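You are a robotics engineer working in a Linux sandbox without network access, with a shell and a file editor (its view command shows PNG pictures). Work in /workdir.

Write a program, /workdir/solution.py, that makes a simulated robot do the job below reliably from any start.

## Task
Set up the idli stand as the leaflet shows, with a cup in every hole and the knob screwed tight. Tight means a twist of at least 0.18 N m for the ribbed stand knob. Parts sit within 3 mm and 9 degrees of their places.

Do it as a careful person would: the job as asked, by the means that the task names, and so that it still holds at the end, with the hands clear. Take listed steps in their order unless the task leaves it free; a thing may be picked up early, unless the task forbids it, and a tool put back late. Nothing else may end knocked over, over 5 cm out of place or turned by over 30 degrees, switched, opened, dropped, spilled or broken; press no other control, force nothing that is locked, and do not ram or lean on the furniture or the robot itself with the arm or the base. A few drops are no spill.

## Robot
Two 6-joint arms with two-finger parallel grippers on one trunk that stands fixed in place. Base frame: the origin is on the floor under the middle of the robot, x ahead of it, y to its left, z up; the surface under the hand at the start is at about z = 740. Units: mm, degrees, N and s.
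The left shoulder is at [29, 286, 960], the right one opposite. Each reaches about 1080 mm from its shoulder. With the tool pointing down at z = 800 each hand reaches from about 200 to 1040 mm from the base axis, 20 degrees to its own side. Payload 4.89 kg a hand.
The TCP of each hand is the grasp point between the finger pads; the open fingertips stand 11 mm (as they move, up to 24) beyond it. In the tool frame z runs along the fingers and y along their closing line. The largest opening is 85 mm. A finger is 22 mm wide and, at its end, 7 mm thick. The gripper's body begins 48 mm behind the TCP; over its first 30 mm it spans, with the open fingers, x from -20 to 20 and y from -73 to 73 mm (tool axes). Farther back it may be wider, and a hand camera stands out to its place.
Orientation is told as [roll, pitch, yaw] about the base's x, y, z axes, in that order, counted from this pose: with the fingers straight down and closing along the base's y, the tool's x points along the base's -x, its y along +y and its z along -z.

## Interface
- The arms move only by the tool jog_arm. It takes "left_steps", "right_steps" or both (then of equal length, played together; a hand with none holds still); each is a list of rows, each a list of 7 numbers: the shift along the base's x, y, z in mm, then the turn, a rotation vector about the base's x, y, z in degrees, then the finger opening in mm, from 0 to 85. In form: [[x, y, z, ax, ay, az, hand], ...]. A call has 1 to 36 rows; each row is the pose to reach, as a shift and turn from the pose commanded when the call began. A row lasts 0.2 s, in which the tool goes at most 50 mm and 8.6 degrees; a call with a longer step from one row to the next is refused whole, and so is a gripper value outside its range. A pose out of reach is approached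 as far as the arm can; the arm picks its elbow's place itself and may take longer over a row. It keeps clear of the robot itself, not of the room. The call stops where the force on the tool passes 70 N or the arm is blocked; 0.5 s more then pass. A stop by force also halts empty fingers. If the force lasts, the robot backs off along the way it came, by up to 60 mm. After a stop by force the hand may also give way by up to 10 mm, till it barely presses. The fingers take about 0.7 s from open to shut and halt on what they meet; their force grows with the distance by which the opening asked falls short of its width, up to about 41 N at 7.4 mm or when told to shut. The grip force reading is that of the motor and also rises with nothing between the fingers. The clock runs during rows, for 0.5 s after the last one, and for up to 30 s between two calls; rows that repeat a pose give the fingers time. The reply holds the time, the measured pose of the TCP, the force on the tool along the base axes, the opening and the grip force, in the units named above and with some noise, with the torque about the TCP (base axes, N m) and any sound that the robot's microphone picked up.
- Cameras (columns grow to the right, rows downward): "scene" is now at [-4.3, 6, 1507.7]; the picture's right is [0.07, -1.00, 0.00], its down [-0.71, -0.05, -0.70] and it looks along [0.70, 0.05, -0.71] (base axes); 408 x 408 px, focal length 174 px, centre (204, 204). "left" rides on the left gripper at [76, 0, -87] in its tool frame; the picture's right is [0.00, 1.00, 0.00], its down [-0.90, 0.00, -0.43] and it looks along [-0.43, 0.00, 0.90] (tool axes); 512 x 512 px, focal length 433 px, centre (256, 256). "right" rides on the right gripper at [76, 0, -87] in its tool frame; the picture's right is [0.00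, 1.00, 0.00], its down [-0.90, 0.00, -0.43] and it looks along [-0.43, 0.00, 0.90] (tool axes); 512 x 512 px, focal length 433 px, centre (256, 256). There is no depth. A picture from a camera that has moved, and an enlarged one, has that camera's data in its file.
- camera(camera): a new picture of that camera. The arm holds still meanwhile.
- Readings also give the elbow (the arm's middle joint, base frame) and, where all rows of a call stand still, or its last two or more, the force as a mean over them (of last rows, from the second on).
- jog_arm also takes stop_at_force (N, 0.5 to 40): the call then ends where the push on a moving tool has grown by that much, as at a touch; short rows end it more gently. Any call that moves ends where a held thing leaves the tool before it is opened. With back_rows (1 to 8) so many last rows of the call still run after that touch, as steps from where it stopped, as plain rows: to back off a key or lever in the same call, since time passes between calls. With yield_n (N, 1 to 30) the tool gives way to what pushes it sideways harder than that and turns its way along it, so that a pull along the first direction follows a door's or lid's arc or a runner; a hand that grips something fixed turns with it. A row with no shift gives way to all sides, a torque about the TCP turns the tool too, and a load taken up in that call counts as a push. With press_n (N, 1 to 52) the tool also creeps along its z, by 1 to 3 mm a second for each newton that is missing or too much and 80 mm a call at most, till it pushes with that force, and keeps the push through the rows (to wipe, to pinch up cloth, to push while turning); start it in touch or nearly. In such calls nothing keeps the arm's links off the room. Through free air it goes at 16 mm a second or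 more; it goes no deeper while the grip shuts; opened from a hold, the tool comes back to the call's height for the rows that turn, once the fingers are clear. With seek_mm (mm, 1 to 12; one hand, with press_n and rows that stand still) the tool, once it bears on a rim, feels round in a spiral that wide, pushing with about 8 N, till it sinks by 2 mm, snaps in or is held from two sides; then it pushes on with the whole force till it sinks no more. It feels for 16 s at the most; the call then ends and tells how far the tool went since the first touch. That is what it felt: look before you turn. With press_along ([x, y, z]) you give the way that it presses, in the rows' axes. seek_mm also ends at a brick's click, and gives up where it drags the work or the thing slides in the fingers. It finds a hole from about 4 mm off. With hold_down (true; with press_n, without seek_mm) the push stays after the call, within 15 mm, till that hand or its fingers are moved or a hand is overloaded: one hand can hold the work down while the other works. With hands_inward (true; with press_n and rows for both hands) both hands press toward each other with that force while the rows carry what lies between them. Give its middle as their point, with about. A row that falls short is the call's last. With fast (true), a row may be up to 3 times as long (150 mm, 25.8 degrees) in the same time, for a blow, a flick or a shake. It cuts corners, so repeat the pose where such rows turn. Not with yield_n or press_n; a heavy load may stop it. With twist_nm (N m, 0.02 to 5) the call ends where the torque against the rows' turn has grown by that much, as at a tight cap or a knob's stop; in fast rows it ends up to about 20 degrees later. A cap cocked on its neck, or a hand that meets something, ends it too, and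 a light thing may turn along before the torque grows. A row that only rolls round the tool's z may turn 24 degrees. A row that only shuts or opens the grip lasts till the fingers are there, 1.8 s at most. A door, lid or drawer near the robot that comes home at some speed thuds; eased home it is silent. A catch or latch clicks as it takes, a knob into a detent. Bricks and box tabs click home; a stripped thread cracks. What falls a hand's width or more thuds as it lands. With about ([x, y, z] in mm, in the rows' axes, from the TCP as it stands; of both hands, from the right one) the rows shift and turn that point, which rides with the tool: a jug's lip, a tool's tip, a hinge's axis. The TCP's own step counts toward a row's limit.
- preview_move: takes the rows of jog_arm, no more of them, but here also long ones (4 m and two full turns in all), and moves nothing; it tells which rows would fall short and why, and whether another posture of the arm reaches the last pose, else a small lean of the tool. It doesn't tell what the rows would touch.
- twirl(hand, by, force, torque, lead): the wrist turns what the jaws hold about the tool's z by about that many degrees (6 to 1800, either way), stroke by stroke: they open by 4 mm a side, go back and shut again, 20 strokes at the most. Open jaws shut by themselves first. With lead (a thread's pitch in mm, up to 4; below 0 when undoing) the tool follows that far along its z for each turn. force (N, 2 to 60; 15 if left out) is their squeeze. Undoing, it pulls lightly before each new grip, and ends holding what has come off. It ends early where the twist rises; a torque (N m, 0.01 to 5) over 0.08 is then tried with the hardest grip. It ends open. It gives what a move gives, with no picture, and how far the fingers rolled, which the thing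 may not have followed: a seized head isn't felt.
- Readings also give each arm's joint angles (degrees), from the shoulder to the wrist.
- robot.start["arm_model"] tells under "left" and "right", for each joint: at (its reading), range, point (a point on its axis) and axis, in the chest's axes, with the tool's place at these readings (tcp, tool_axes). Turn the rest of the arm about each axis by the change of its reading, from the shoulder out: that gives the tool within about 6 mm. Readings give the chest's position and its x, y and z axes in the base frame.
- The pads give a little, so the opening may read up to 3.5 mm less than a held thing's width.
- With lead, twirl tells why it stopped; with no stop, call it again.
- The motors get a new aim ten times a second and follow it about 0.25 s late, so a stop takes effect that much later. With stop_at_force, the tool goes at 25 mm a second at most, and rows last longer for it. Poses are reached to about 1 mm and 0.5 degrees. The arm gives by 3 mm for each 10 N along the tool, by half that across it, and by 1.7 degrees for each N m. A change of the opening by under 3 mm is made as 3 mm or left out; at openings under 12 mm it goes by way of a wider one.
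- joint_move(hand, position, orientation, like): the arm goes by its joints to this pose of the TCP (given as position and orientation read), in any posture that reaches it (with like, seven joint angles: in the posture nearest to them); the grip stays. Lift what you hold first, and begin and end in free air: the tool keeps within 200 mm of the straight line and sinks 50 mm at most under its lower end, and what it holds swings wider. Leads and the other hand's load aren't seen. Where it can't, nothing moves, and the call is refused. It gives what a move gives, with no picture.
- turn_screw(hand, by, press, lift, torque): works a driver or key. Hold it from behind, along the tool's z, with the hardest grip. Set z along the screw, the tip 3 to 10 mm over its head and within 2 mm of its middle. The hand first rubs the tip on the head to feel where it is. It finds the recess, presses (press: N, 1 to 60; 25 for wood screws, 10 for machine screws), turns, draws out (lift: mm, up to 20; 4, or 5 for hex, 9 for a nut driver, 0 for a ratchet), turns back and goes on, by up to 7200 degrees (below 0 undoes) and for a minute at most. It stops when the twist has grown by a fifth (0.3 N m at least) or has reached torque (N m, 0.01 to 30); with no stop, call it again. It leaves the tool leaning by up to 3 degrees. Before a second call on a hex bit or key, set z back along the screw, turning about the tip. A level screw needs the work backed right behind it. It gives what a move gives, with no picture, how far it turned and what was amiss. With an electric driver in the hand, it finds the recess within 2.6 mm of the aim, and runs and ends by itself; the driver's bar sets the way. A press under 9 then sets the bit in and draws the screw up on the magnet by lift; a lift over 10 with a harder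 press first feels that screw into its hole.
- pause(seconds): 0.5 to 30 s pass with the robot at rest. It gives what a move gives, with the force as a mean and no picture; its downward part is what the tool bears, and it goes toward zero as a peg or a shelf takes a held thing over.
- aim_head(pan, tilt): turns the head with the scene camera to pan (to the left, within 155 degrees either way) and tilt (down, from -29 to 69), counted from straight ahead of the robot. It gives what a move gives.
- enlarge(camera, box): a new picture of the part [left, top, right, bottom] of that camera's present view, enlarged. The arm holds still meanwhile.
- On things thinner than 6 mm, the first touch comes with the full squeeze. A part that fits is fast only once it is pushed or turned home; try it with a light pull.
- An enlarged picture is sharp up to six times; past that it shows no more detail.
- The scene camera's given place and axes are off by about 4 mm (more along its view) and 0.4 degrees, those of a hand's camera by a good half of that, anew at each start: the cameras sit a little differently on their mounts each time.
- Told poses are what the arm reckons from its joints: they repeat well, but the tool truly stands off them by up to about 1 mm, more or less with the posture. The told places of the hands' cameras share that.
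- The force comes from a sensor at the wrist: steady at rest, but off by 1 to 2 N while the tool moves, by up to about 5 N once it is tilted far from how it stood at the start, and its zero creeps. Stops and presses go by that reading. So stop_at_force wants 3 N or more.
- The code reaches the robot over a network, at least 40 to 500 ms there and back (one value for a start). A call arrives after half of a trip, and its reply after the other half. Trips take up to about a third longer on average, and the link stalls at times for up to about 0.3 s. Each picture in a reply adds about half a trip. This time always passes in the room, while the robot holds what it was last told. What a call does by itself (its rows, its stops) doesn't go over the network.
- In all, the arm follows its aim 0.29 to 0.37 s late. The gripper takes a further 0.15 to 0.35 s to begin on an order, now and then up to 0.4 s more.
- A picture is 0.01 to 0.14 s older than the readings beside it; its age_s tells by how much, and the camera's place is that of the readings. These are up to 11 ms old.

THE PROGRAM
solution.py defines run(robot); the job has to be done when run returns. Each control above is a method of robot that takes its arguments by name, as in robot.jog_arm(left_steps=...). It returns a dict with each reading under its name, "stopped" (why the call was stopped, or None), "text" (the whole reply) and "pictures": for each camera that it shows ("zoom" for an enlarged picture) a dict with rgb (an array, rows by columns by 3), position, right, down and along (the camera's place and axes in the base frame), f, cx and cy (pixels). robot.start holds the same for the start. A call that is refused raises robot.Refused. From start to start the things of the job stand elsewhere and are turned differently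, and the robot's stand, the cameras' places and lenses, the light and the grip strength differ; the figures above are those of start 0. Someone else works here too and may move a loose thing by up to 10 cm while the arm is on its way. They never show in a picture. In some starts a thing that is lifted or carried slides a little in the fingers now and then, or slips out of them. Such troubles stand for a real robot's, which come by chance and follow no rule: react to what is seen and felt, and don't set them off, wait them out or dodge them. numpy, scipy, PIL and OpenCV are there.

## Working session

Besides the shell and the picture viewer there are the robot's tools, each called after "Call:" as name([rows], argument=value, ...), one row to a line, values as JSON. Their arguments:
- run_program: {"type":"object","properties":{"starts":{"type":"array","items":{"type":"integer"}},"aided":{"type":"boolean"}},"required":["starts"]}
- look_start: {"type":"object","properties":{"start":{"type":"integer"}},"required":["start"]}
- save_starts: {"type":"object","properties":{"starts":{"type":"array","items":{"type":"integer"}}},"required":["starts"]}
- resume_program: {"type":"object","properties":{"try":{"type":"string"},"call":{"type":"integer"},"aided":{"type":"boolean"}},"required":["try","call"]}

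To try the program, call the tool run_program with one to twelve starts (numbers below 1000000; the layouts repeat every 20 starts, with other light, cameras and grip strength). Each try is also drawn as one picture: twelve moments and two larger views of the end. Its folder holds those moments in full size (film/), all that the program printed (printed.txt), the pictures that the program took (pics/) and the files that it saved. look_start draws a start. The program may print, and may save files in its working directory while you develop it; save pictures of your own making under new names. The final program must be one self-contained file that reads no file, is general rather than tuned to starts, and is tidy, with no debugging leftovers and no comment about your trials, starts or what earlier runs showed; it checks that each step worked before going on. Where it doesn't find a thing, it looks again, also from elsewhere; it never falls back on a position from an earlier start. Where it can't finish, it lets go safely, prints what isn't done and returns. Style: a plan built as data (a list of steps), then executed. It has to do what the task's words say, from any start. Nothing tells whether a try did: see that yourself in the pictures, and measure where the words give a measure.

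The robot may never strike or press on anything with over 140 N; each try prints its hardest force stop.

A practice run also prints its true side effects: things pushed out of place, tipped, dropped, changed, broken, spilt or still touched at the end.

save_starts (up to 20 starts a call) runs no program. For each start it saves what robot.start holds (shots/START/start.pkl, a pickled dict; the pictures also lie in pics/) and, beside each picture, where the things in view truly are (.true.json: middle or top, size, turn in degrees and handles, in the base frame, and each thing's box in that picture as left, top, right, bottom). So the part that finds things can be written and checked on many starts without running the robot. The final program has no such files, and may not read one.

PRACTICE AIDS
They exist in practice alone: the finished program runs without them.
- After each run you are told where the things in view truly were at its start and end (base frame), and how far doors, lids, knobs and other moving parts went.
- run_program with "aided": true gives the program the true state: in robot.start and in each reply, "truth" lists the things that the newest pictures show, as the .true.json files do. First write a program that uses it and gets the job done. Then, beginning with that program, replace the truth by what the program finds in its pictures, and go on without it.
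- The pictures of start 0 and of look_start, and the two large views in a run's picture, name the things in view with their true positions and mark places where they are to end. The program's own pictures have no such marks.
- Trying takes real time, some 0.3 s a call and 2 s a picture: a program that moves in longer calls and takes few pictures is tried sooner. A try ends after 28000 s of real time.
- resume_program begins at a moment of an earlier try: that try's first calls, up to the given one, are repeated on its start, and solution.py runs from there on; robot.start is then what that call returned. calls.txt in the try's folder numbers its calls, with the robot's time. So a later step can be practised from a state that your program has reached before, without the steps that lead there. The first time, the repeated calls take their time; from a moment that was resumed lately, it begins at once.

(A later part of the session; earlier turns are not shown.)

```bash
cd /workdir; ls; ls dev; wc -l dev/p*.py dev/debug.py; cat dev/p1_model.py dev/p2_vision.py
```

```text
dev
dev_v1
pics
runs
shots
solution.py
start0
view
base0.py
build.sh
debug.py
geo.py
lib.py
m0.pkl
mont.py
mounts.pkl
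old
p1_model.py
p2_vision.py
p3_hand.py
p4_arm.py
p5_job.py
show.py
t10.py
t6.py
t7.py
t8.py
t9.py
  281 dev/p1_model.py
  329 dev/p2_vision.py
  139 dev/p3_hand.py
   95 dev/p4_arm.py
  563 dev/p5_job.py
   86 dev/debug.py
 1493 total
"""Sets up the idli stand as its leaflet shows: three tiers of spacer, plate and four cups, then the knob.

Every part is found by fitting its known outline to camera pictures, is measured again in the fingers, and is
carried all the way to its seat. Lengths are in mm, angles in degrees, forces in N, torques in N m.
"""
from collections import Counter
from copy import copy
from dataclasses import dataclass, replace
from itertools import product

import cv2
import numpy as np
from scipy import ndimage
from scipy.spatial.transform import Rotation

# ---------------------------------------------------------------------------------------------- geometry

UP = np.array([0.0, 0.0, 1.0])


class Trouble(Exception):
    """Something did not go as it should."""


def unit(vectors):
    return vectors / np.maximum(np.linalg.norm(vectors, axis=-1, keepdims=True), 1e-9)


def turn(axis, degrees):
    return Rotation.from_euler(axis, degrees, degrees=True).as_matrix()


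def rotvec(rot):
    return Rotation.from_matrix(rot).as_rotvec(degrees=True)


def wrap(degrees, period=360.0):
    return (degrees + period / 2) % period - period / 2


def bearing(vector):
    return np.degrees(np.arctan2(vector[1], vector[0]))


def apart(a, b):
    """The level distance between two points."""
    return float(np.hypot(a[0] - b[0], a[1] - b[1]))


def circle(count):
    angle = (np.arange(count) + 0.5) * 2 * np.pi / max(count, 1)
    return np.column_stack([np.cos(angle), np.sin(angle), 0 * angle])


def slab(start, way, low, high):
    """Where lines enter and leave the layer between two values."""
    way = np.where(np.abs(way) < 1e-9, 1e-9, way)
    first, second = (low - start) / way, (high - start) / way
    return np.minimum(first, second), np.maximum(first, second)


def stacked(rows):
    return tuple(np.vstack(column) for column in zip(*rows))


@dataclass(eq=False)
class Pose:
    pos: np.ndarray
    rot: np.ndarray

    @property
    def yaw(self):
        return bearing(self.rot[:, 0])

    @property
    def tilt(self):
        return np.degrees(np.arccos(np.clip(self.rot[2, 2], -1, 1)))

    def local(self, points):
        return (points - self.pos) @ self.rot

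    def world(self, points):
        return self.pos + np.asarray(points) @ self.rot.T

    def shifted(self, shift):
        return replace(self, pos=self.pos + shift)

    def spun(self, degrees):
        return replace(self, rot=self.rot @ turn("z", degrees))

    def tipped(self, spin, point):
        """Turned about a point by a rotation vector."""
        rot = Rotation.from_rotvec(spin, degrees=True).as_matrix()
        return replace(self, pos=point + rot @ (self.pos - point), rot=rot @ self.rot)

    def carry(self, other):
        """A thing that is given in this frame, in the world."""
        return replace(other, pos=self.world(other.pos), rot=self.rot @ other.rot)

    def relative(self, other):
        """A thing that is given in the world, in this frame."""
        return replace(other, pos=self.local(other.pos), rot=self.rot.T @ other.rot)

    def inverse(self):
        return Pose(-self.pos @ self.rot, self.rot.T)


# ---------------------------------------------------------------------------------------------- the kit

TABLE = 740.0
TRAY = TABLE + 4.0
WORK_AREA = ((330.0, 1150.0), (-600.0, 800.0))

HEIGHT = {"foot": 163.0, "spacer": 24.0, "plate": 22.0, "cup": 26.0, "knob": 32.0}
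RADIUS = {"foot": 62.0, "spacer": 11.5, "plate": 76.0, "cup": 26.0, "knob": 15.0}
FOOT_SEAT = 12.0
ROD_SHOULDER = 142.3
ROD_CORNERS = 4.0 * np.sqrt(2) * circle(4)
CUP_SINK, KNOB_SINK = 7.0, 5.0
PITCH = 1.0
HOLES = 47.0 * circle(4)
VENTS = [radius * turn("z", angle)[:, 0] for angle in (0, 90, 180, 270) for radius in (52, 60, 68)]


@dataclass(frozen=True)
class Drum:
    """A cylinder in a part's frame; `edges` names what shows of it: top, bottom, wall."""
    radius: float
    bottom: float
    top: float
    edges: str = "tbw"
    centre: tuple = (0.0, 0.0)
    hollow: bool = False


SHAPES = {
    "foot": [Drum(62, 0, 6, "t"), Drum(4, 6, ROD_SHOULDER, ""), Drum(2.9, 146, 162, "w")],
    "spacer": [Drum(11.45, 0.4, 23.6), Drum(6.6, 23.9, 24, "t", hollow=True)],
    "plate": [Drum(75, 0, 3, "tb"), Drum(10.8, 6, 20.9, "tw")]
    + [Drum(22.5, 0, 3, "tb", tuple(centre[:2]), True) for centre in HOLES]
    + [Drum(2, 0, 3, "t", tuple(centre[:2]), True) for centre in VENTS],
    "cup": [Drum(26.5, 11.4, 26), Drum(25, 11.9, 26, "tb", hollow=True), Drum(20.7, 10.7, 10.8, "t", hollow=True),
            Drum(21, 7, 10, ""), Drum(16, 0, 7, "")],
    "knob": [Drum(15, 19, 31), Drum(9, 7, 19, "w"), Drum(10.9, 0, 5, "bw")],
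}


@dataclass(eq=False)
class Part(Pose):
    """A part at a pose: `pos` is the middle of its underside, the z of `rot` its axis."""
    kind: str
    score: float = 0.0

    @classmethod
    def upright(cls, kind, pos, yaw=0.0):
        return cls(np.array(pos, float), turn("z", yaw), kind)

    @property
    def middle(self):
        return self.world(UP * HEIGHT[self.kind] / 2)

    def solids(self):
        return [drum for drum in SHAPES[self.kind] if not drum.hollow]

    def skin(self):
        """Points on the part's rims and on its thin walls, to keep clear of."""
        rings = [drum.radius * circle(int(1.2 * drum.radius) + 3) + height * UP for drum in self.solids()
                 for height in np.linspace(drum.bottom, drum.top, 2 + int((drum.top - drum.bottom) / 10))]
        return self.world(np.vstack(rings))

    def distance(self, points):
        """How far the points lie from the part; below 0 inside it."""
        local = self.local(points)
        radial, height = np.hypot(local[:, 0], local[:, 1]), local[:, 2]
        beyond = np.array([[radial - d.radius, np.maximum(d.bottom - height, height - d.top)] for d in self.solids()])
        return (np.linalg.norm(np.maximum(beyond, 0), axis=1) + np.minimum(beyond.max(1), 0)).min(0)

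    def hides(self, points, eye):
        """Which of the points the part hides from the eye."""
        start = self.local(points)
        way = self.local(eye) - start
        square = (way[:, :2] ** 2).sum(1) + 1e-9
        closest = -(way[:, :2] * start[:, :2]).sum(1) / square
        hidden = np.zeros(len(points), bool)
        for drum in self.solids():
            enter, leave = slab(start[:, 2], way[:, 2], drum.bottom + 0.05, drum.top - 0.05)
            excess = ((start[:, :2] ** 2).sum(1) - (drum.radius - 0.1) ** 2) / square
            half = np.sqrt(np.maximum(closest ** 2 - excess, 0))
            enter = np.maximum(np.maximum(enter, closest - half), 0)
            leave = np.minimum(np.minimum(leave, closest + half), 1)
            blocked = leave > enter
            ends = start[:, :2] + np.stack([enter, leave])[..., None] * way[:, :2]
            for hole in SHAPES[self.kind]:
                if hole.hollow and hole.bottom <= drum.bottom and blocked.any():
                    blocked &= (np.linalg.norm(ends - hole.centre, axis=2) > hole.radius + 0.1).any(0)
            hidden |= blocked
        return hidden

    def outline(self, eye, spacing):
        """Points on the part's edges as the eye sees them, with their tangents and outward directions."""
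        seen_from = self.local(eye)
        reach = np.hypot(*seen_from[:2])
        rows = []
        for drum in SHAPES[self.kind]:
            out = circle(int(min(2 * np.pi * drum.radius / spacing, 96)))
            for letter, height in (("t", drum.top), ("b", drum.bottom)):
                if letter in drum.edges and len(out) >= 6:
                    rim = [*drum.centre, height] + drum.radius * out
                    rows.append((rim, np.cross(UP, out), -out if drum.hollow else out))
            if "w" in drum.edges and reach > 2 * drum.radius:
                heights = np.arange(drum.bottom + spacing / 2, drum.top, spacing)[:, None]
                for side in (-1, 1):
                    out = turn("z", bearing(seen_from) + side * np.degrees(np.arccos(drum.radius / reach)))[:, 0]
                    rows.append((drum.radius * out + heights * UP, UP + 0 * heights, out + 0 * heights))
        points, along, out = stacked(rows)
        return self.world(points), along @ self.rot.T, out @ self.rot.T


@dataclass(eq=False)
class Stand(Part):
    """The foot, turned as its square rod is, and the parts on it in its own frame."""
    load: tuple = ()

    def members(self):
        return [Part(self.pos, self.rot, "foot")] + [self.carry(part) for part in self.load]

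    def skin(self):
        corners = self.world(ROD_CORNERS[:, None] + np.linspace(FOOT_SEAT, ROD_SHOULDER, 14)[:, None] * UP)
        return np.vstack([*corners, *(part.skin() for part in self.members())])

    def distance(self, points):
        return np.min([part.distance(points) for part in self.members()], 0)

    def hides(self, points, eye):
        return np.any([part.hides(points, eye) for part in self.members()], 0)

    def outline(self, eye, spacing):
        rows = [part.outline(eye, spacing) for part in self.members()]
        heights = np.arange(FOOT_SEAT + 4, ROD_SHOULDER - 2, spacing)[:, None]
        across = unit(np.cross(UP, eye - self.pos))
        corners = ROD_CORNERS @ self.rot.T
        for out in (across, -across):
            corner = corners[(corners @ out).argmax()]
            rows.append((self.pos + corner + heights * UP, UP + 0 * heights, out + 0 * heights))
        for first, second in zip(corners, np.roll(corners, 1, 0)):
            if unit(first + second) @ unit((eye - self.pos) * [1, 1, 0]) > 0.3:
                edge = self.pos + ROD_SHOULDER * UP + np.linspace(first, second, 2 + int(12 / spacing))[1:-1]
                rows.append((edge, unit(second - first) + 0 * edge, UP + 0 * edge))
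        return stacked(rows)


class Leaflet(Part):
    """The leaflet on its prop, a wedge: `pos` is the middle of its lower edge, and it leans back along its x."""
    HALF_WIDTH, LENGTH, DEPTH = 210.0, 300.0, 195.0
    SLOPE = turn("y", 29)[:, 2]

    def skin(self):
        top = self.LENGTH * self.SLOPE
        ridge = np.vstack([np.linspace(0, 1, 21)[:, None] * top, np.linspace(top, [self.DEPTH, 0, 0], 18)])
        ribs = [ridge + [0, y, 0] for y in np.linspace(-self.HALF_WIDTH, self.HALF_WIDTH, 22)]
        ends = [ridge * [1, 1, share] + [0, side * self.HALF_WIDTH, 0] for share in (0.2, 0.4, 0.6, 0.8) for side in (-1, 1)]
        return self.world(np.vstack(ribs + ends))

    def hides(self, points, eye):
        start = self.local(points)
        way = self.local(eye) - start
        front = np.array([-self.SLOPE[2], 0.0, self.SLOPE[0]])
        enter, leave = zip(slab(start @ front, way @ front, -1e4, -1), slab(start[:, 0], way[:, 0], 0, self.DEPTH),
                           slab(start[:, 1], way[:, 1], -self.HALF_WIDTH, self.HALF_WIDTH),
                           slab(start[:, 2], way[:, 2], 0, self.LENGTH * self.SLOPE[2]))
        return np.minimum(np.min(leave, 0), 1) > np.maximum(np.max(enter, 0), 0)

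    def outline(self, eye, spacing):
        across = np.array([0.0, 1.0, 0.0])
        lower = np.linspace(-self.HALF_WIDTH, self.HALF_WIDTH, 30)[:, None]
        upright = np.linspace(5, 130, 12)[:, None]
        rows = [(lower * across, across + 0 * lower, -self.SLOPE + 0 * lower)]
        for out in (across, -across):
            rows.append((upright * self.SLOPE + self.HALF_WIDTH * out, self.SLOPE + 0 * upright, out + 0 * upright))
        points, along, out = stacked(rows)
        return self.world(points), along @ self.rot.T, out @ self.rot.T


# ---------------------------------------------------------------------------------------------- seeing

SHADE = {"plate": "pale", "cup": "pale", "spacer": "dark", "knob": "dark"}
LEAST_MATCH = {"leaflet": 0.4, "foot": 0.28, "plate": 0.36, "cup": 0.32, "spacer": 0.3, "knob": 0.3}
# What to look for from afar: the kinds, and the radius, height and blur of the ring that they show as.
RINGS = ((("plate",), 76, 7, 2.5), (("cup",), 26, 28, 2.5), (("spacer", "knob"), 13, 14, 4.0))


def camera_pose(picture):
    axes = np.column_stack([picture[name] for name in ("right", "down", "along")])
    return Pose(np.array(picture["position"], float), Rotation.from_matrix(axes).as_matrix())


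def enlarge(robot, name, camera, point, radius):
    """A new picture of what lies within a radius of a point, from the named camera at its present pose."""
    lens = robot.start["pictures"][name]
    size, local = len(lens["rgb"]), camera.local(point)
    half = int(np.clip(lens["f"] * radius / local[2], size / 10, size / 2))
    middle = np.clip(size / 2 + lens["f"] * local[:2] / local[2], half, size - half).astype(int)
    return robot.enlarge(camera=name, box=[int(value) for value in (*(middle - half), *(middle + half))])["pictures"]["zoom"]


class View:
    """A picture with its camera's pose, corrected by `mount`, and the things that stand in the camera's way."""

    def __init__(self, picture, mount=np.zeros(6), screens=()):
        camera = camera_pose(picture)
        self.eye = camera.world(mount[:3])
        self.axes = camera.rot @ Rotation.from_rotvec(mount[3:]).as_matrix()
        self.f = float(picture["f"])
        self.centre = np.array([picture["cx"], picture["cy"]], float) - 0.5
        self.rgb = np.asarray(picture["rgb"], np.float32)
        self.smooth = cv2.GaussianBlur(self.rgb, (0, 0), 0.7)
        self.screens = list(screens)
        self.tones = {}

    def behind(self, *screens):
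        """This view with more things in the camera's way."""
        view = copy(self)
        view.screens = self.screens + list(screens)
        return view

    def tone(self, shade, blur):
        """The picture's smoothed logarithm: in colour, or high where it is pale or where it is dark."""
        level = int(np.clip(round(np.log(max(blur, 0.1) / 0.7) / np.log(1.4)), 0, 9))
        if (shade, level) not in self.tones:
            low, high = self.rgb.min(2), self.rgb.max(2)
            image = {"colour": self.rgb, "pale": low, "dark": 2 * high - low}[shade]
            image = np.log(image + 25) * (-1 if shade == "dark" else 1)
            self.tones[shade, level] = cv2.GaussianBlur(image, (0, 0), 0.7 * 1.4 ** level)
        return self.tones[shade, level]

    def project(self, points):
        local = (points - self.eye) @ self.axes
        return self.centre + self.f * local[..., :2] / np.maximum(local[..., 2:], 1.0)

    def scale(self, point):
        """Pixels per millimetre at a point."""
        return self.f / max((point - self.eye) @ self.axes[:, 2], 30.0)

    def sight(self, point):
        """Axes whose z runs from the camera to a point."""
        along = unit(point - self.eye)
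        down = unit(np.cross(along, self.axes[:, 0]))
        return np.column_stack([np.cross(down, along), down, along])

    def shows(self, points, *more_screens):
        pixels = self.project(points)
        shown = ((pixels > 2) & (pixels < np.array(self.rgb.shape[1::-1]) - 3)).all(-1)
        for screen in (*self.screens, *more_screens):
            shown[shown] = ~screen.hides(points[shown], self.eye)
        return shown

    def edges(self, part, spacing=1.0):
        """The part's edge points that are in view, and their outward normals in the picture."""
        points, along, out = part.outline(self.eye, np.clip(3.0 / self.scale(part.pos), spacing, 8.0))
        shown = self.shows(points, part)
        points, along, out = points[shown], along[shown], out[shown]
        pixels = self.project(points)
        normal = unit(self.project(points + 0.1 * along) - pixels)[:, ::-1] * [1, -1]
        normal[((self.project(points + 0.1 * out) - pixels) * normal).sum(1) < 0] *= -1
        return points, normal


def sample(image, pixels):
    flat = pixels.reshape(-1, pixels.shape[-2], 2).astype(np.float32)
    values = cv2.remap(image, flat, None, cv2.INTER_LINEAR, borderMode=cv2.BORDER_REPLICATE)
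    return values.reshape(pixels.shape[:-1] + image.shape[2:])


def contrast(view, points, normal, blur, shade):
    """How clearly the picture has an edge with the given normal at each point, from -1 to 1."""
    pixels, tone, gap = view.project(points), view.tone(shade, blur), 0.6 + 1.2 * blur
    across, along = (sample(tone, pixels - gap * way) - sample(tone, pixels + gap * way)
                     for way in (normal, normal[:, ::-1] * [1, -1]))
    if shade == "colour":
        across, along = np.sqrt((across ** 2).mean(-1)), np.sqrt((along ** 2).mean(-1))
    return (across - np.abs(along)) / (np.abs(across) + np.abs(along) + 0.12)


def match(view, part, slack=0.5, shade="colour"):
    """How well the picture shows the part at this pose, give or take `slack`."""
    points, normal = view.edges(part)
    if len(points) < 12:
        return 0.0
    return float(contrast(view, points, normal, slack * view.scale(part.pos) / 2, shade).mean())


def search(views, part, span, frame=np.eye(3), shade="colour", coarsest=8.0):
    """The part at its best shift within a box of half-widths `span` in the frame's axes, coarse to fine."""
    span = np.asarray(span, float)
    while span.max() > 0.8:
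        step = min(span.max() / (8 if np.count_nonzero(span) < 3 else 4), coarsest)
        grid = np.meshgrid(*[np.arange(-round(s / step), round(s / step) + 1) * step for s in span])
        shifts = np.stack(grid, -1).reshape(-1, 3) @ frame.T
        scores = -0.02 * np.linalg.norm(shifts, axis=1) / span.max()
        for view in views:
            points, normal = view.edges(part, max(2.0, step))
            if len(points) >= 4:
                blur = 0.55 * step * view.scale(part.pos)
                scores += contrast(view, points + shifts[:, None], normal, blur, shade).mean(1)
        part = part.shifted(shifts[scores.argmax()])
        span = np.minimum(span, 1.5 * step)
    return part


def search_in_sight(view, part, across, along):
    """The part at its best shift across the line of sight and along it, where a shift shows far less."""
    cell = max(1.2, RADIUS[part.kind] / 40)
    rough = search([view], part, (across, across, along / 4), view.sight(part.middle) * [1, 1, 4], coarsest=cell)
    frame = view.sight(rough.middle)
    rough = rough.shifted(frame[:, 2] * ((part.pos - rough.pos) @ frame[:, 2]))
    return search([view], rough, (1.3 * cell, 1.3 * cell, along / 4), frame * [1, 1, 4], coarsest=cell / 3)


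def best_turn(views, part, angles, slack, shade="colour"):
    """The part turned about its axis by the best of the angles."""
    return max((part.spun(angle) for angle in angles), key=lambda p: sum(match(view, p, slack, shade) for view in views))


def nearest_edges(view, pixels, normal, reach):
    """For each edge point, the offset along its normal to the likeliest edge in the picture, and a weight."""
    steps = np.arange(-np.ceil(2 * reach) - 4, np.ceil(2 * reach) + 5) * 0.5
    line = pixels[:, None] + steps[:, None] * normal[:, None]
    side = normal[:, None, ::-1] * [1, -1]
    profile = sum(sample(view.smooth, line + k * side) for k in (-1, 0, 1)) / 3
    profile /= profile.mean(1, keepdims=True) + 25
    slope = np.sqrt(((profile[:, 2:] - profile[:, :-2]) ** 2).mean(2))
    left, mid, right, steps = slope[:, :-2], slope[:, 1:-1], slope[:, 2:], steps[2:-2]
    merit = np.sqrt(mid) * ((mid >= left) & (mid > right)) * np.exp(-0.5 * (steps / (0.7 * reach)) ** 2)
    pick = np.arange(len(pixels)), merit.argmax(1)
    left, mid, right = left[pick], mid[pick], right[pick]
    offset = steps[pick[1]] + 0.25 * np.clip((right - left) / np.maximum(2 * mid - left - right, 1e-6), -1, 1)
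    return offset, mid / (mid + 0.03) * (merit[pick] > 0)


def edge_equations(view, part, reach):
    """The part's edge points, their motion in the picture per mm, the motion wanted, and a weight."""
    points, normal = view.edges(part)
    if len(points) < 4:
        return np.zeros((0, 3)), np.zeros((0, 3)), np.zeros(0), np.zeros(0)
    pixels, scale = view.project(points), view.scale(part.pos)
    reach = max(1.5, reach * scale)
    offset, weight = nearest_edges(view, pixels, normal, reach)
    pull = np.stack([((view.project(points + 0.01 * e) - pixels) * normal).sum(1) / 0.01 for e in np.eye(3)], 1)
    return points, pull, offset, weight / (1 + (offset / (0.4 * reach)) ** 2) / (1 + 0.15 * scale)


def refine(views, part, doubt, frame=np.eye(3)):
    """The part fitted to the pictures' edges. `doubt` bounds its shift and its turn, in the frame's axes."""
    doubt = np.concatenate([doubt[:3], np.radians(doubt[3:])])
    change, fitted = np.zeros(6), part
    for reach in (2.0, 1.5, 1.0, 0.7, 0.5, 0.5):
        matrix, wanted = np.eye(6), -change
        for view in views:
            points, pull, offset, weight = edge_equations(view, fitted, reach)
            rows = np.hstack([pull @ frame, np.cross(points - fitted.pos, pull) @ frame]) * doubt * weight[:, None]
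            matrix, wanted = matrix + rows.T @ rows, wanted + rows.T @ (offset * weight)
        change = change + np.linalg.solve(matrix, wanted)
        shift, spin = (change * doubt).reshape(2, 3) @ frame.T
        fitted = replace(part, pos=part.pos + shift, rot=Rotation.from_rotvec(spin).as_matrix() @ part.rot)
    return replace(fitted, score=max(match(view, fitted) for view in views))


def is_seen(part):
    return part.score >= LEAST_MATCH[part.kind]


def locate(view, part, span):
    """A resting part fitted to a close picture, from a guess that is good to `span`."""
    spin = 3 * (part.kind == "plate")
    part = search_in_sight(view, part, span, 10)
    if spin:
        part = search_in_sight(view, best_turn([view], part, range(-45, 45, 3), 2.0), 6, 10)
    level = refine([view], part, (3, 3, 3, 0, 0, spin))
    tilted = refine([view], level, (3, 3, 3, 4, 4, spin))
    return tilted if tilted.score > level.score + 0.04 else level


def on_tray(view, part):
    """Whether the green tray, rather than the brown table, shows round a part."""
    ring = part.middle + (RADIUS[part.kind] + 9) * circle(32)
    ring[:, 2] = TRAY
    ring = ring[view.shows(ring, part)]
    if len(ring) < 4:
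        return True
    red, green, _ = sample(view.tone("colour", 1.0), view.project(ring)).T
    return np.median(green - red) > -0.05


def round_spots(view, shade, radius, height, blur, cell=2.5):
    """Places in the work area where the picture shows something round of this size and shade, likeliest first."""
    x, y = np.meshgrid(*[np.arange(low, high, cell) for low, high in WORK_AREA], indexing="ij")
    points = np.stack([x, y, np.full_like(x, TABLE + height)], -1)
    shown = view.shows(points[::2, ::2].reshape(-1, 3)).reshape(x[::2, ::2].shape).repeat(2, 0).repeat(2, 1)
    if not shown.any():
        return []
    flat = sample(view.tone(shade, view.scale(points[shown].mean(0))), view.project(points))
    slope = np.stack([ndimage.gaussian_filter(flat, blur / cell, order) for order in ((1, 0), (0, 1))]) * blur / cell
    slope *= shown / (np.hypot(*slope) + 0.06)
    half = int(radius / cell) + 2
    offsets = np.mgrid[-half:half + 1, -half:half + 1]
    ring = np.exp(-(np.hypot(*offsets) - radius / cell) ** 2)
    inward = (-offsets / np.maximum(np.hypot(*offsets), 1) * ring / ring.sum()).astype(np.float32)
    score = sum(cv2.filter2D(g, -1, k, borderType=cv2.BORDER_CONSTANT) for g, k in zip(slope, inward))
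    peaks = (score == ndimage.maximum_filter(score, int(1.2 * radius / cell))) & (score > 0.3) & shown
    return [np.array([*point[:2], TRAY]) for point in points[peaks][np.argsort(-score[peaks])]]


def resting(view, kind, spot):
    """A part of this kind fitted near a spot, standing on what its surroundings show."""
    span = 16 if SHADE[kind] == "dark" else 6
    part = search([view], Part.upright(kind, spot), (span, span, 0), shade=SHADE[kind])
    if kind == "plate":
        part = best_turn([view], part, range(-45, 45, 4), 4.0, "pale")
    level = TRAY if on_tray(view, part) else TABLE
    sight = part.middle - view.eye
    part = search([view], part.shifted(sight * (level - part.pos[2]) / sight[2]), (3, 3, 0))
    return refine([view], part, (2, 2, 0, 0, 0, 3 * (kind == "plate")))


def overlaps(part, others):
    return any(apart(part.middle, other.middle) < RADIUS[other.kind] + 0.6 * RADIUS[part.kind] for other in others)


def detect(views, known=()):
    """The parts that the pictures show besides the known ones, large ones first."""
    found = []
    for kinds, *ring in RINGS:
        taken, guesses = [*known, *found], []
        for view in views:
            spots = [spot for spot in round_spots(view, SHADE[kinds[0]], *ring)
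                     if not overlaps(Part.upright(kinds[0], spot), taken)]
            guesses += [resting(view, kind, spot) for spot in spots[:20] for kind in kinds]
        for guess in sorted(filter(is_seen, guesses), key=lambda part: -part.score):
            if not overlaps(guess, [*known, *found]):
                found.append(guess)
    return found


def find_leaflet(view):
    """The leaflet's pose from a picture of the table."""
    guesses = [search([view], Leaflet.upright("leaflet", (x, y, TABLE + 2), yaw), (80, 100, 0), shade="pale")
               for x, y, yaw in product((750, 900, 1050), (-150, 50, 250, 450), range(-12, 13, 6))]
    leaflet = max(guesses, key=lambda guess: match(view, guess, 8.0, "pale"))
    for _ in range(2):
        leaflet = best_turn([view], leaflet, np.arange(-3, 3.1, 0.5), 4.0, "pale")
        leaflet = search([view], leaflet, (12, 12, 0), shade="pale")
    return replace(leaflet, score=match(view, leaflet, 8.0, "pale"))


def find_stand(views, stand):
    """The stand, with what is on it, wherever the pictures show it best."""
    plates = [part for part in stand.load if part.kind == "plate"]
    ring = (RADIUS["plate"], plates[-1].pos[2] + 3) if plates else (RADIUS["foot"], 6)
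    guesses = []
    for view in views:
        for spot in [stand.pos, *round_spots(view, "pale", *ring, 2.5)[:3]]:
            guess = search([view], replace(stand, pos=np.array([*spot[:2], TABLE])), (14, 14, 0))
            if plates:
                guess = best_turn([view], guess, sorted(range(-180, 180, 6), key=abs), 3.0)
            guesses.append(refine([view], guess, (2, 2, 0, 0, 0, 3 * bool(plates))))
    return max(guesses, key=lambda guess: guess.score)


def rod_turn(views, stand, lowest):
    """The square rod's turn and how clearly it shows, from its edges above a height in pictures from two sides."""
    angles, offsets, shifts = np.arange(-45, 45, 0.5), np.arange(-9, 9, 0.05), np.arange(-2, 2, 0.05)
    heights = np.arange(lowest, ROD_SHOULDER - 3, 0.5)
    merit = np.zeros(len(angles))
    for view in views:
        toward = (view.eye - stand.pos) * [1, 1, 0]
        frame = np.column_stack([unit(np.cross(UP, toward)), unit(toward)])
        axis = stand.pos + heights[:, None] * UP
        points = axis[view.shows(axis), None] + offsets[:, None] * frame[:, 0]
        if len(points) < 20:
            return stand.yaw, 0.0
        slope = np.gradient(sample(view.tone("colour", 1.0), view.project(points)), 0.05, axis=1)
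        slope = np.sqrt((ndimage.uniform_filter1d(slope, 9, axis=0) ** 2).mean(2))
        profile = (slope / (slope + 0.25)).mean(0)
        for index, angle in enumerate(angles):
            across, nearer = (ROD_CORNERS @ turn("z", angle).T @ frame).T
            across = across / (1 - nearer / np.linalg.norm(toward))
            edges = np.array([across.min(), across.max(), across[nearer.argmax()]])
            weights = [1, 1, 0.4 * min(np.abs(edges[:2] - edges[2]).min(), 1)]
            strength = np.interp(edges + shifts[:, None], offsets, profile) - np.median(profile)
            merit[index] += (strength @ weights).max() / len(views)
    return stand.yaw + wrap(angles[merit.argmax()] - stand.yaw, 90), merit.max()


def calibrate(views, part):
    """How a hand's camera sits on its mount, from pictures of one resting part, and where that part is."""
    spread = np.array([2.5, 2.5, 4, *np.radians([0.25] * 3), 30, 30, 0.5])
    rows, offsets = [], []
    for view in views:
        found = locate(view, part, 20)
        if not is_seen(found):
            raise Trouble(f"the {part.kind} does not show from all sides")
        swing = np.cross(np.eye(3), (found.middle - view.eye) @ view.axes).T
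        rows.append(np.hstack([np.eye(3), swing, -view.axes.T]) * spread)
        offsets.append((part.middle - found.middle) @ view.axes)
    rows, offsets = np.vstack(rows), np.concatenate(offsets)
    solution = np.linalg.solve(rows.T @ rows + 0.3 * np.eye(9), rows.T @ offsets)
    if np.abs(rows @ solution - offsets).max() > 3.0:
        raise Trouble(f"the pictures of the {part.kind} disagree")
    solution *= spread
    return solution[:6], part.shifted([*solution[6:8], 0])
```

```bash
cd /workdir; cat dev/p3_hand.py dev/p4_arm.py
```

```text
# ---------------------------------------------------------------------------------------------- the hand and the arm

DOWN = np.diag([-1.0, 1.0, -1.0])
SIDE = {"left": 1.0, "right": -1.0}
SHOULDER = {hand: np.array([60.0, 420.0 * side, 960.0]) for hand, side in SIDE.items()}
WRIST_BACK, WRIST_LINK, WRIST_OFFSET, ARM_REACH = 242.0, 99.7, 133.3, 808.0
TRAY_RIM = TABLE + 12.0


def attitude(yaw, lean=0.0):
    """The tool turned from straight down by `yaw`, and leaning back so that its camera comes lower."""
    return turn("z", yaw) @ turn("y", -lean) @ DOWN


def backed(pose, distance):
    """The tool drawn back along its fingers."""
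    return pose.shifted(-distance * pose.rot[:, 2])


def fingertip(opening):
    """How far the fingertips stand beyond the TCP."""
    return 24.3 - 13.3 * (opening / 85.0) ** 2.3


def hand_boxes(opening):
    """One half of the hand as boxes in the tool frame; the first three make up a finger."""
    half, tip = opening / 2, fingertip(opening)
    return np.array([[[-11, half, tip - 38], [11, half + 7.5, tip]],
                     [[-8, half, tip - 45], [8, half + 14.5, tip - 6]],
                     [[-20, half, -50], [20, min(half + 45, 73), tip - 38]],
                     [[-20, -1, -100], [20, 73, -48]],
                     [[-55.5, -16, -126], [-30, 16, -81.5]],
                     [[37, -16, -123], [72, 16, -108]],
                     [[64, -16, -120], [100, 16, -82]]])


@dataclass(eq=False)
class Fingers(Pose):
    """The fingers as they stand in the way of their hand's camera."""
    opening: float

    def hides(self, points, eye):
        start = self.local(points)
        way = self.local(eye) - start
        hidden = np.zeros(len(points), bool)
        for mirror, (low, high) in product(([1, 1, 1], [1, -1, 1]), hand_boxes(self.opening)[:3]):
            enter, leave = slab(start * mirror, way * mirror, low - [1.5, 0.7, 1.5], high + 1.5)
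            hidden |= np.minimum(leave.min(1), 1) > np.maximum(enter.max(1), 0)
        return hidden


def heading(hand, point):
    """The way that an arm points when its wrist is over a point."""
    way = point - SHOULDER[hand]
    return bearing(way) + SIDE[hand] * np.degrees(np.arcsin(min(WRIST_OFFSET / np.hypot(*way[:2]), 1)))


def wrist_chain(hand, pose):
    """The middle line of the gripper's body and the wrist, or None where the arm cannot take the pose."""
    wrist = backed(pose, WRIST_BACK).pos
    ahead, across, _ = turn("z", heading(hand, wrist)).T
    link = np.cross(across, pose.rot[:, 2])
    joint = wrist + WRIST_LINK * unit(link)
    stretch = np.hypot((joint - SHOULDER[hand]) @ ahead, joint[2] - SHOULDER[hand][2])
    if not 230 < stretch < ARM_REACH or np.linalg.norm(link) < 0.45 or abs(bearing(link @ pose.rot)) > 165:
        return None
    return np.array([backed(pose, 138).pos, wrist, joint, joint + SIDE[hand] * WRIST_OFFSET * across])


def blend(hand, start, goal, stride=40.0, swing=7.0):
    """Poses in even steps from after `start` to `goal`, with the wrist rolling the way that it can."""
    ends = []
    for pose in (start, goal):
        axis = np.cross(-UP, pose.rot[:, 2])
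        lean = unit(axis) * (180 - pose.tilt)
        roll = bearing((Rotation.from_rotvec(-lean, degrees=True).as_matrix() @ pose.rot @ DOWN)[:, 0])
        ahead = heading(hand, pose.pos)
        ends.append(np.array([*pose.pos, *lean @ turn("z", roll), ahead + wrap(roll - ahead)]))
    change = ends[1] - ends[0]
    count = max(np.linalg.norm(change[:3]) / stride, (np.linalg.norm(change[3:6]) + abs(change[6])) / swing, 1)
    return [Pose(row[:3], turn("z", row[6]) @ Rotation.from_rotvec(row[3:6], degrees=True).as_matrix() @ DOWN)
            for row in np.linspace(*ends, int(np.ceil(count)) + 1)[1:]]


class Room:
    """What a hand has to keep clear of."""
    AMPLE = 22.0

    def __init__(self, hand, things):
        self.hand = hand
        self.points = np.vstack([thing.skin() for thing in things])

    def clearance(self, pose, opening, held=None):
        """The least gap between the hand, with what it holds, and the things; far below 0 if out of reach."""
        chain = wrist_chain(self.hand, pose)
        if chain is None:
            return -100.0
        boxes = hand_boxes(opening)
        lowest = pose.pos[2] + boxes.mean(1) * [1, np.sign(-pose.rot[2, 1]), 1] @ pose.rot[2]
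        lowest -= (boxes[:, 1] - boxes[:, 0]) @ np.abs(pose.rot[2]) / 2
        gaps = [self.AMPLE, 8 * (lowest[:2].min() - TABLE), lowest[2:].min() - TRAY_RIM, chain[:, 2].min() - 50 - TRAY_RIM]
        for first, second, radius in zip(chain, chain[1:], (40, 52, 52)):
            share = np.clip((self.points - first) @ (second - first) / ((second - first) ** 2).sum(), 0, 1)
            gaps.append(np.linalg.norm(self.points - first - share[:, None] * (second - first), axis=1).min() - radius)
        local = pose.local(self.points)
        local = local[np.linalg.norm(local - [15, 0, -40], axis=1) < 175]
        if len(local):
            mirrored = np.where([False, True, False], np.abs(local), local)[:, None]
            beyond = np.maximum(boxes[:, 0] - mirrored, mirrored - boxes[:, 1])
            gaps.append((np.linalg.norm(np.maximum(beyond, 0), axis=2) + np.minimum(beyond.max(2), 0)).min())
            if held:
                gaps.append(held.distance(local).min())
        return min(gaps)

    def route(self, start, goal, opening, held):
        """The corners of the lowest way that keeps clear: up, across and down, drawn in where the arm is short."""
        ends = [(pose.pos, self.clearance(pose, opening, held)) for pose in (start, goal)]
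        best, best_margin = None, -np.inf
        for rise, pull in product((0, 30, 60, 100, 140, 180, 230, 290), (0, 60, 130)):
            level = max(start.pos[2], goal.pos[2], min(start.pos[2], goal.pos[2]) + rise)
            corners = [pose.shifted(pull * unit((SHOULDER[self.hand] - pose.pos) * [1, 1, 0]) + (level - pose.pos[2]) * UP)
                       for pose in (start, goal)]
            margin = np.inf
            for first, second in zip([start, *corners], [*corners, goal]):
                for pose in blend(self.hand, first, second, 20.0, 7.0):
                    wanted = min(self.AMPLE, *[gap + 0.15 * np.linalg.norm(pose.pos - pos) for pos, gap in ends]) - 2
                    gap = self.clearance(pose, opening, held)
                    margin = min(margin, gap - wanted if gap > min(wanted, 3.0) else -np.inf)
                    if margin <= best_margin:
                        break
            if margin > best_margin:
                best, best_margin = corners, margin
            if margin >= 0:
                break
        if best is None:
            raise Trouble(f"the {self.hand} hand has no clear way")
        return best


class Arm:
    """One arm with its hand and camera. `camera` and `held`, the part in the fingers, are in the tool frame."""

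    def __init__(self, robot, hand):
        self.robot, self.hand = robot, hand
        self.read(robot.start)
        self.camera = self.pose.relative(camera_pose(robot.start["pictures"][hand]))
        self.mount, self.held = np.zeros(6), None
        self.opening = min(self.width, 85.0)

    def read(self, reply):
        def reading(name):
            return np.array(reply[f"{self.hand}_{name}"], float)

        self.pose = Pose(reading("position"), Rotation.from_euler("xyz", reading("orientation"), degrees=True).as_matrix() @ DOWN)
        self.width, self.force, self.moment = float(reading("width")), reading("force"), reading("moment")
        return reply

    def follow(self, poses, **guards):
        """Moves through the poses; tells why it was stopped, if it was."""
        while poses:
            rows = []
            for pose in poses[:36]:
                spin = rotvec(pose.rot @ self.pose.rot.T)
                if np.linalg.norm(spin) > 115:
                    break
                rows.append([float(value) for value in (*(pose.pos - self.pose.pos), *spin, self.opening)])
            stopped = self.read(self.robot.jog_arm(**{f"{self.hand}_steps": rows}, **guards))["stopped"]
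            self.check_hold()
            if stopped:
                return stopped
            poses = poses[len(rows):]
        return None

    def check_hold(self):
        if self.held and self.width < GRIPS[self.held.kind].width - 6:
            kind, self.held = self.held.kind, None
            raise Trouble(f"the {kind} has slipped out of the {self.hand} hand")

    def move(self, *corners):
        """Goes through free air by way of the corners."""
        poses = []
        for start, goal in zip((self.pose, *corners), corners):
            poses += blend(self.hand, start, goal) + [goal]
        stopped = self.follow(poses)
        if stopped or np.linalg.norm(self.pose.pos - corners[-1].pos) > 6:
            raise Trouble(f"the {self.hand} hand did not arrive ({stopped or 'it fell short'})")

    def feel(self, goal, force, stride=5.0):
        """Goes slowly toward a pose; tells whether it touched something on the way."""
        return bool(self.follow(blend(self.hand, self.pose, goal, stride, 3.0), stop_at_force=force))

    def nudge(self, shift=np.zeros(3)):
        """Shifts the tool a little, and gives the force on it once it rests."""
        self.follow([self.pose.shifted(shift)] * 3)
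        return self.force

    def give_way(self, free):
        """Steps aside while the held part is pushed sideways, `free` being the force in free air. Tells if it did."""
        start, force = self.pose.pos, self.nudge()
        for _ in range(6):
            push = (force - free) * [1, 1, 0]
            if np.linalg.norm(push) < 1.2:
                break
            force = self.nudge(0.7 * unit(push))
        return apart(start, self.pose.pos) > 0.3

    def grip(self, opening):
        self.opening = opening
        self.follow([self.pose] * 2)

    def look(self, point, radius):
        picture = enlarge(self.robot, self.hand, self.pose.carry(self.camera), point, radius)
        self.pose = camera_pose(picture).carry(self.camera.inverse())
        return View(picture, self.mount, [Fingers(self.pose.pos, self.pose.rot, self.width)])

    def measure_held(self, *screens):
        """Finds how the part sits in the fingers, where it may have slid or turned; tells whether that shows."""
        kind = self.held.kind
        view = self.look(self.pose.carry(self.held).middle, RADIUS[kind] + 22).behind(*screens)
        part, closing = self.pose.carry(self.held), self.pose.rot[:, 1]
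        ahead = unit(np.cross(closing, part.rot[:, 2]))
        frame = np.column_stack([ahead, closing, np.cross(ahead, closing)])
        spins = range(-20, 21, 4) if kind == "plate" else [0]
        for pitches in ((0,), (-7, 7, -14, 14)):
            guesses = [part.spun(spin).tipped(pitch * closing, part.world(GRIPS[kind].height * UP))
                       for pitch, spin in product(pitches, spins)]
            guess = max((search_in_sight(view, guess, 12, 10) for guess in guesses), key=lambda p: match(view, p, 2.0))
            found = refine([view], guess, (2, 2, 2, 0.5, 3, 3 * (kind == "plate")), frame)
            if is_seen(found):
                self.held = self.pose.relative(found)
                return True
        return False
```

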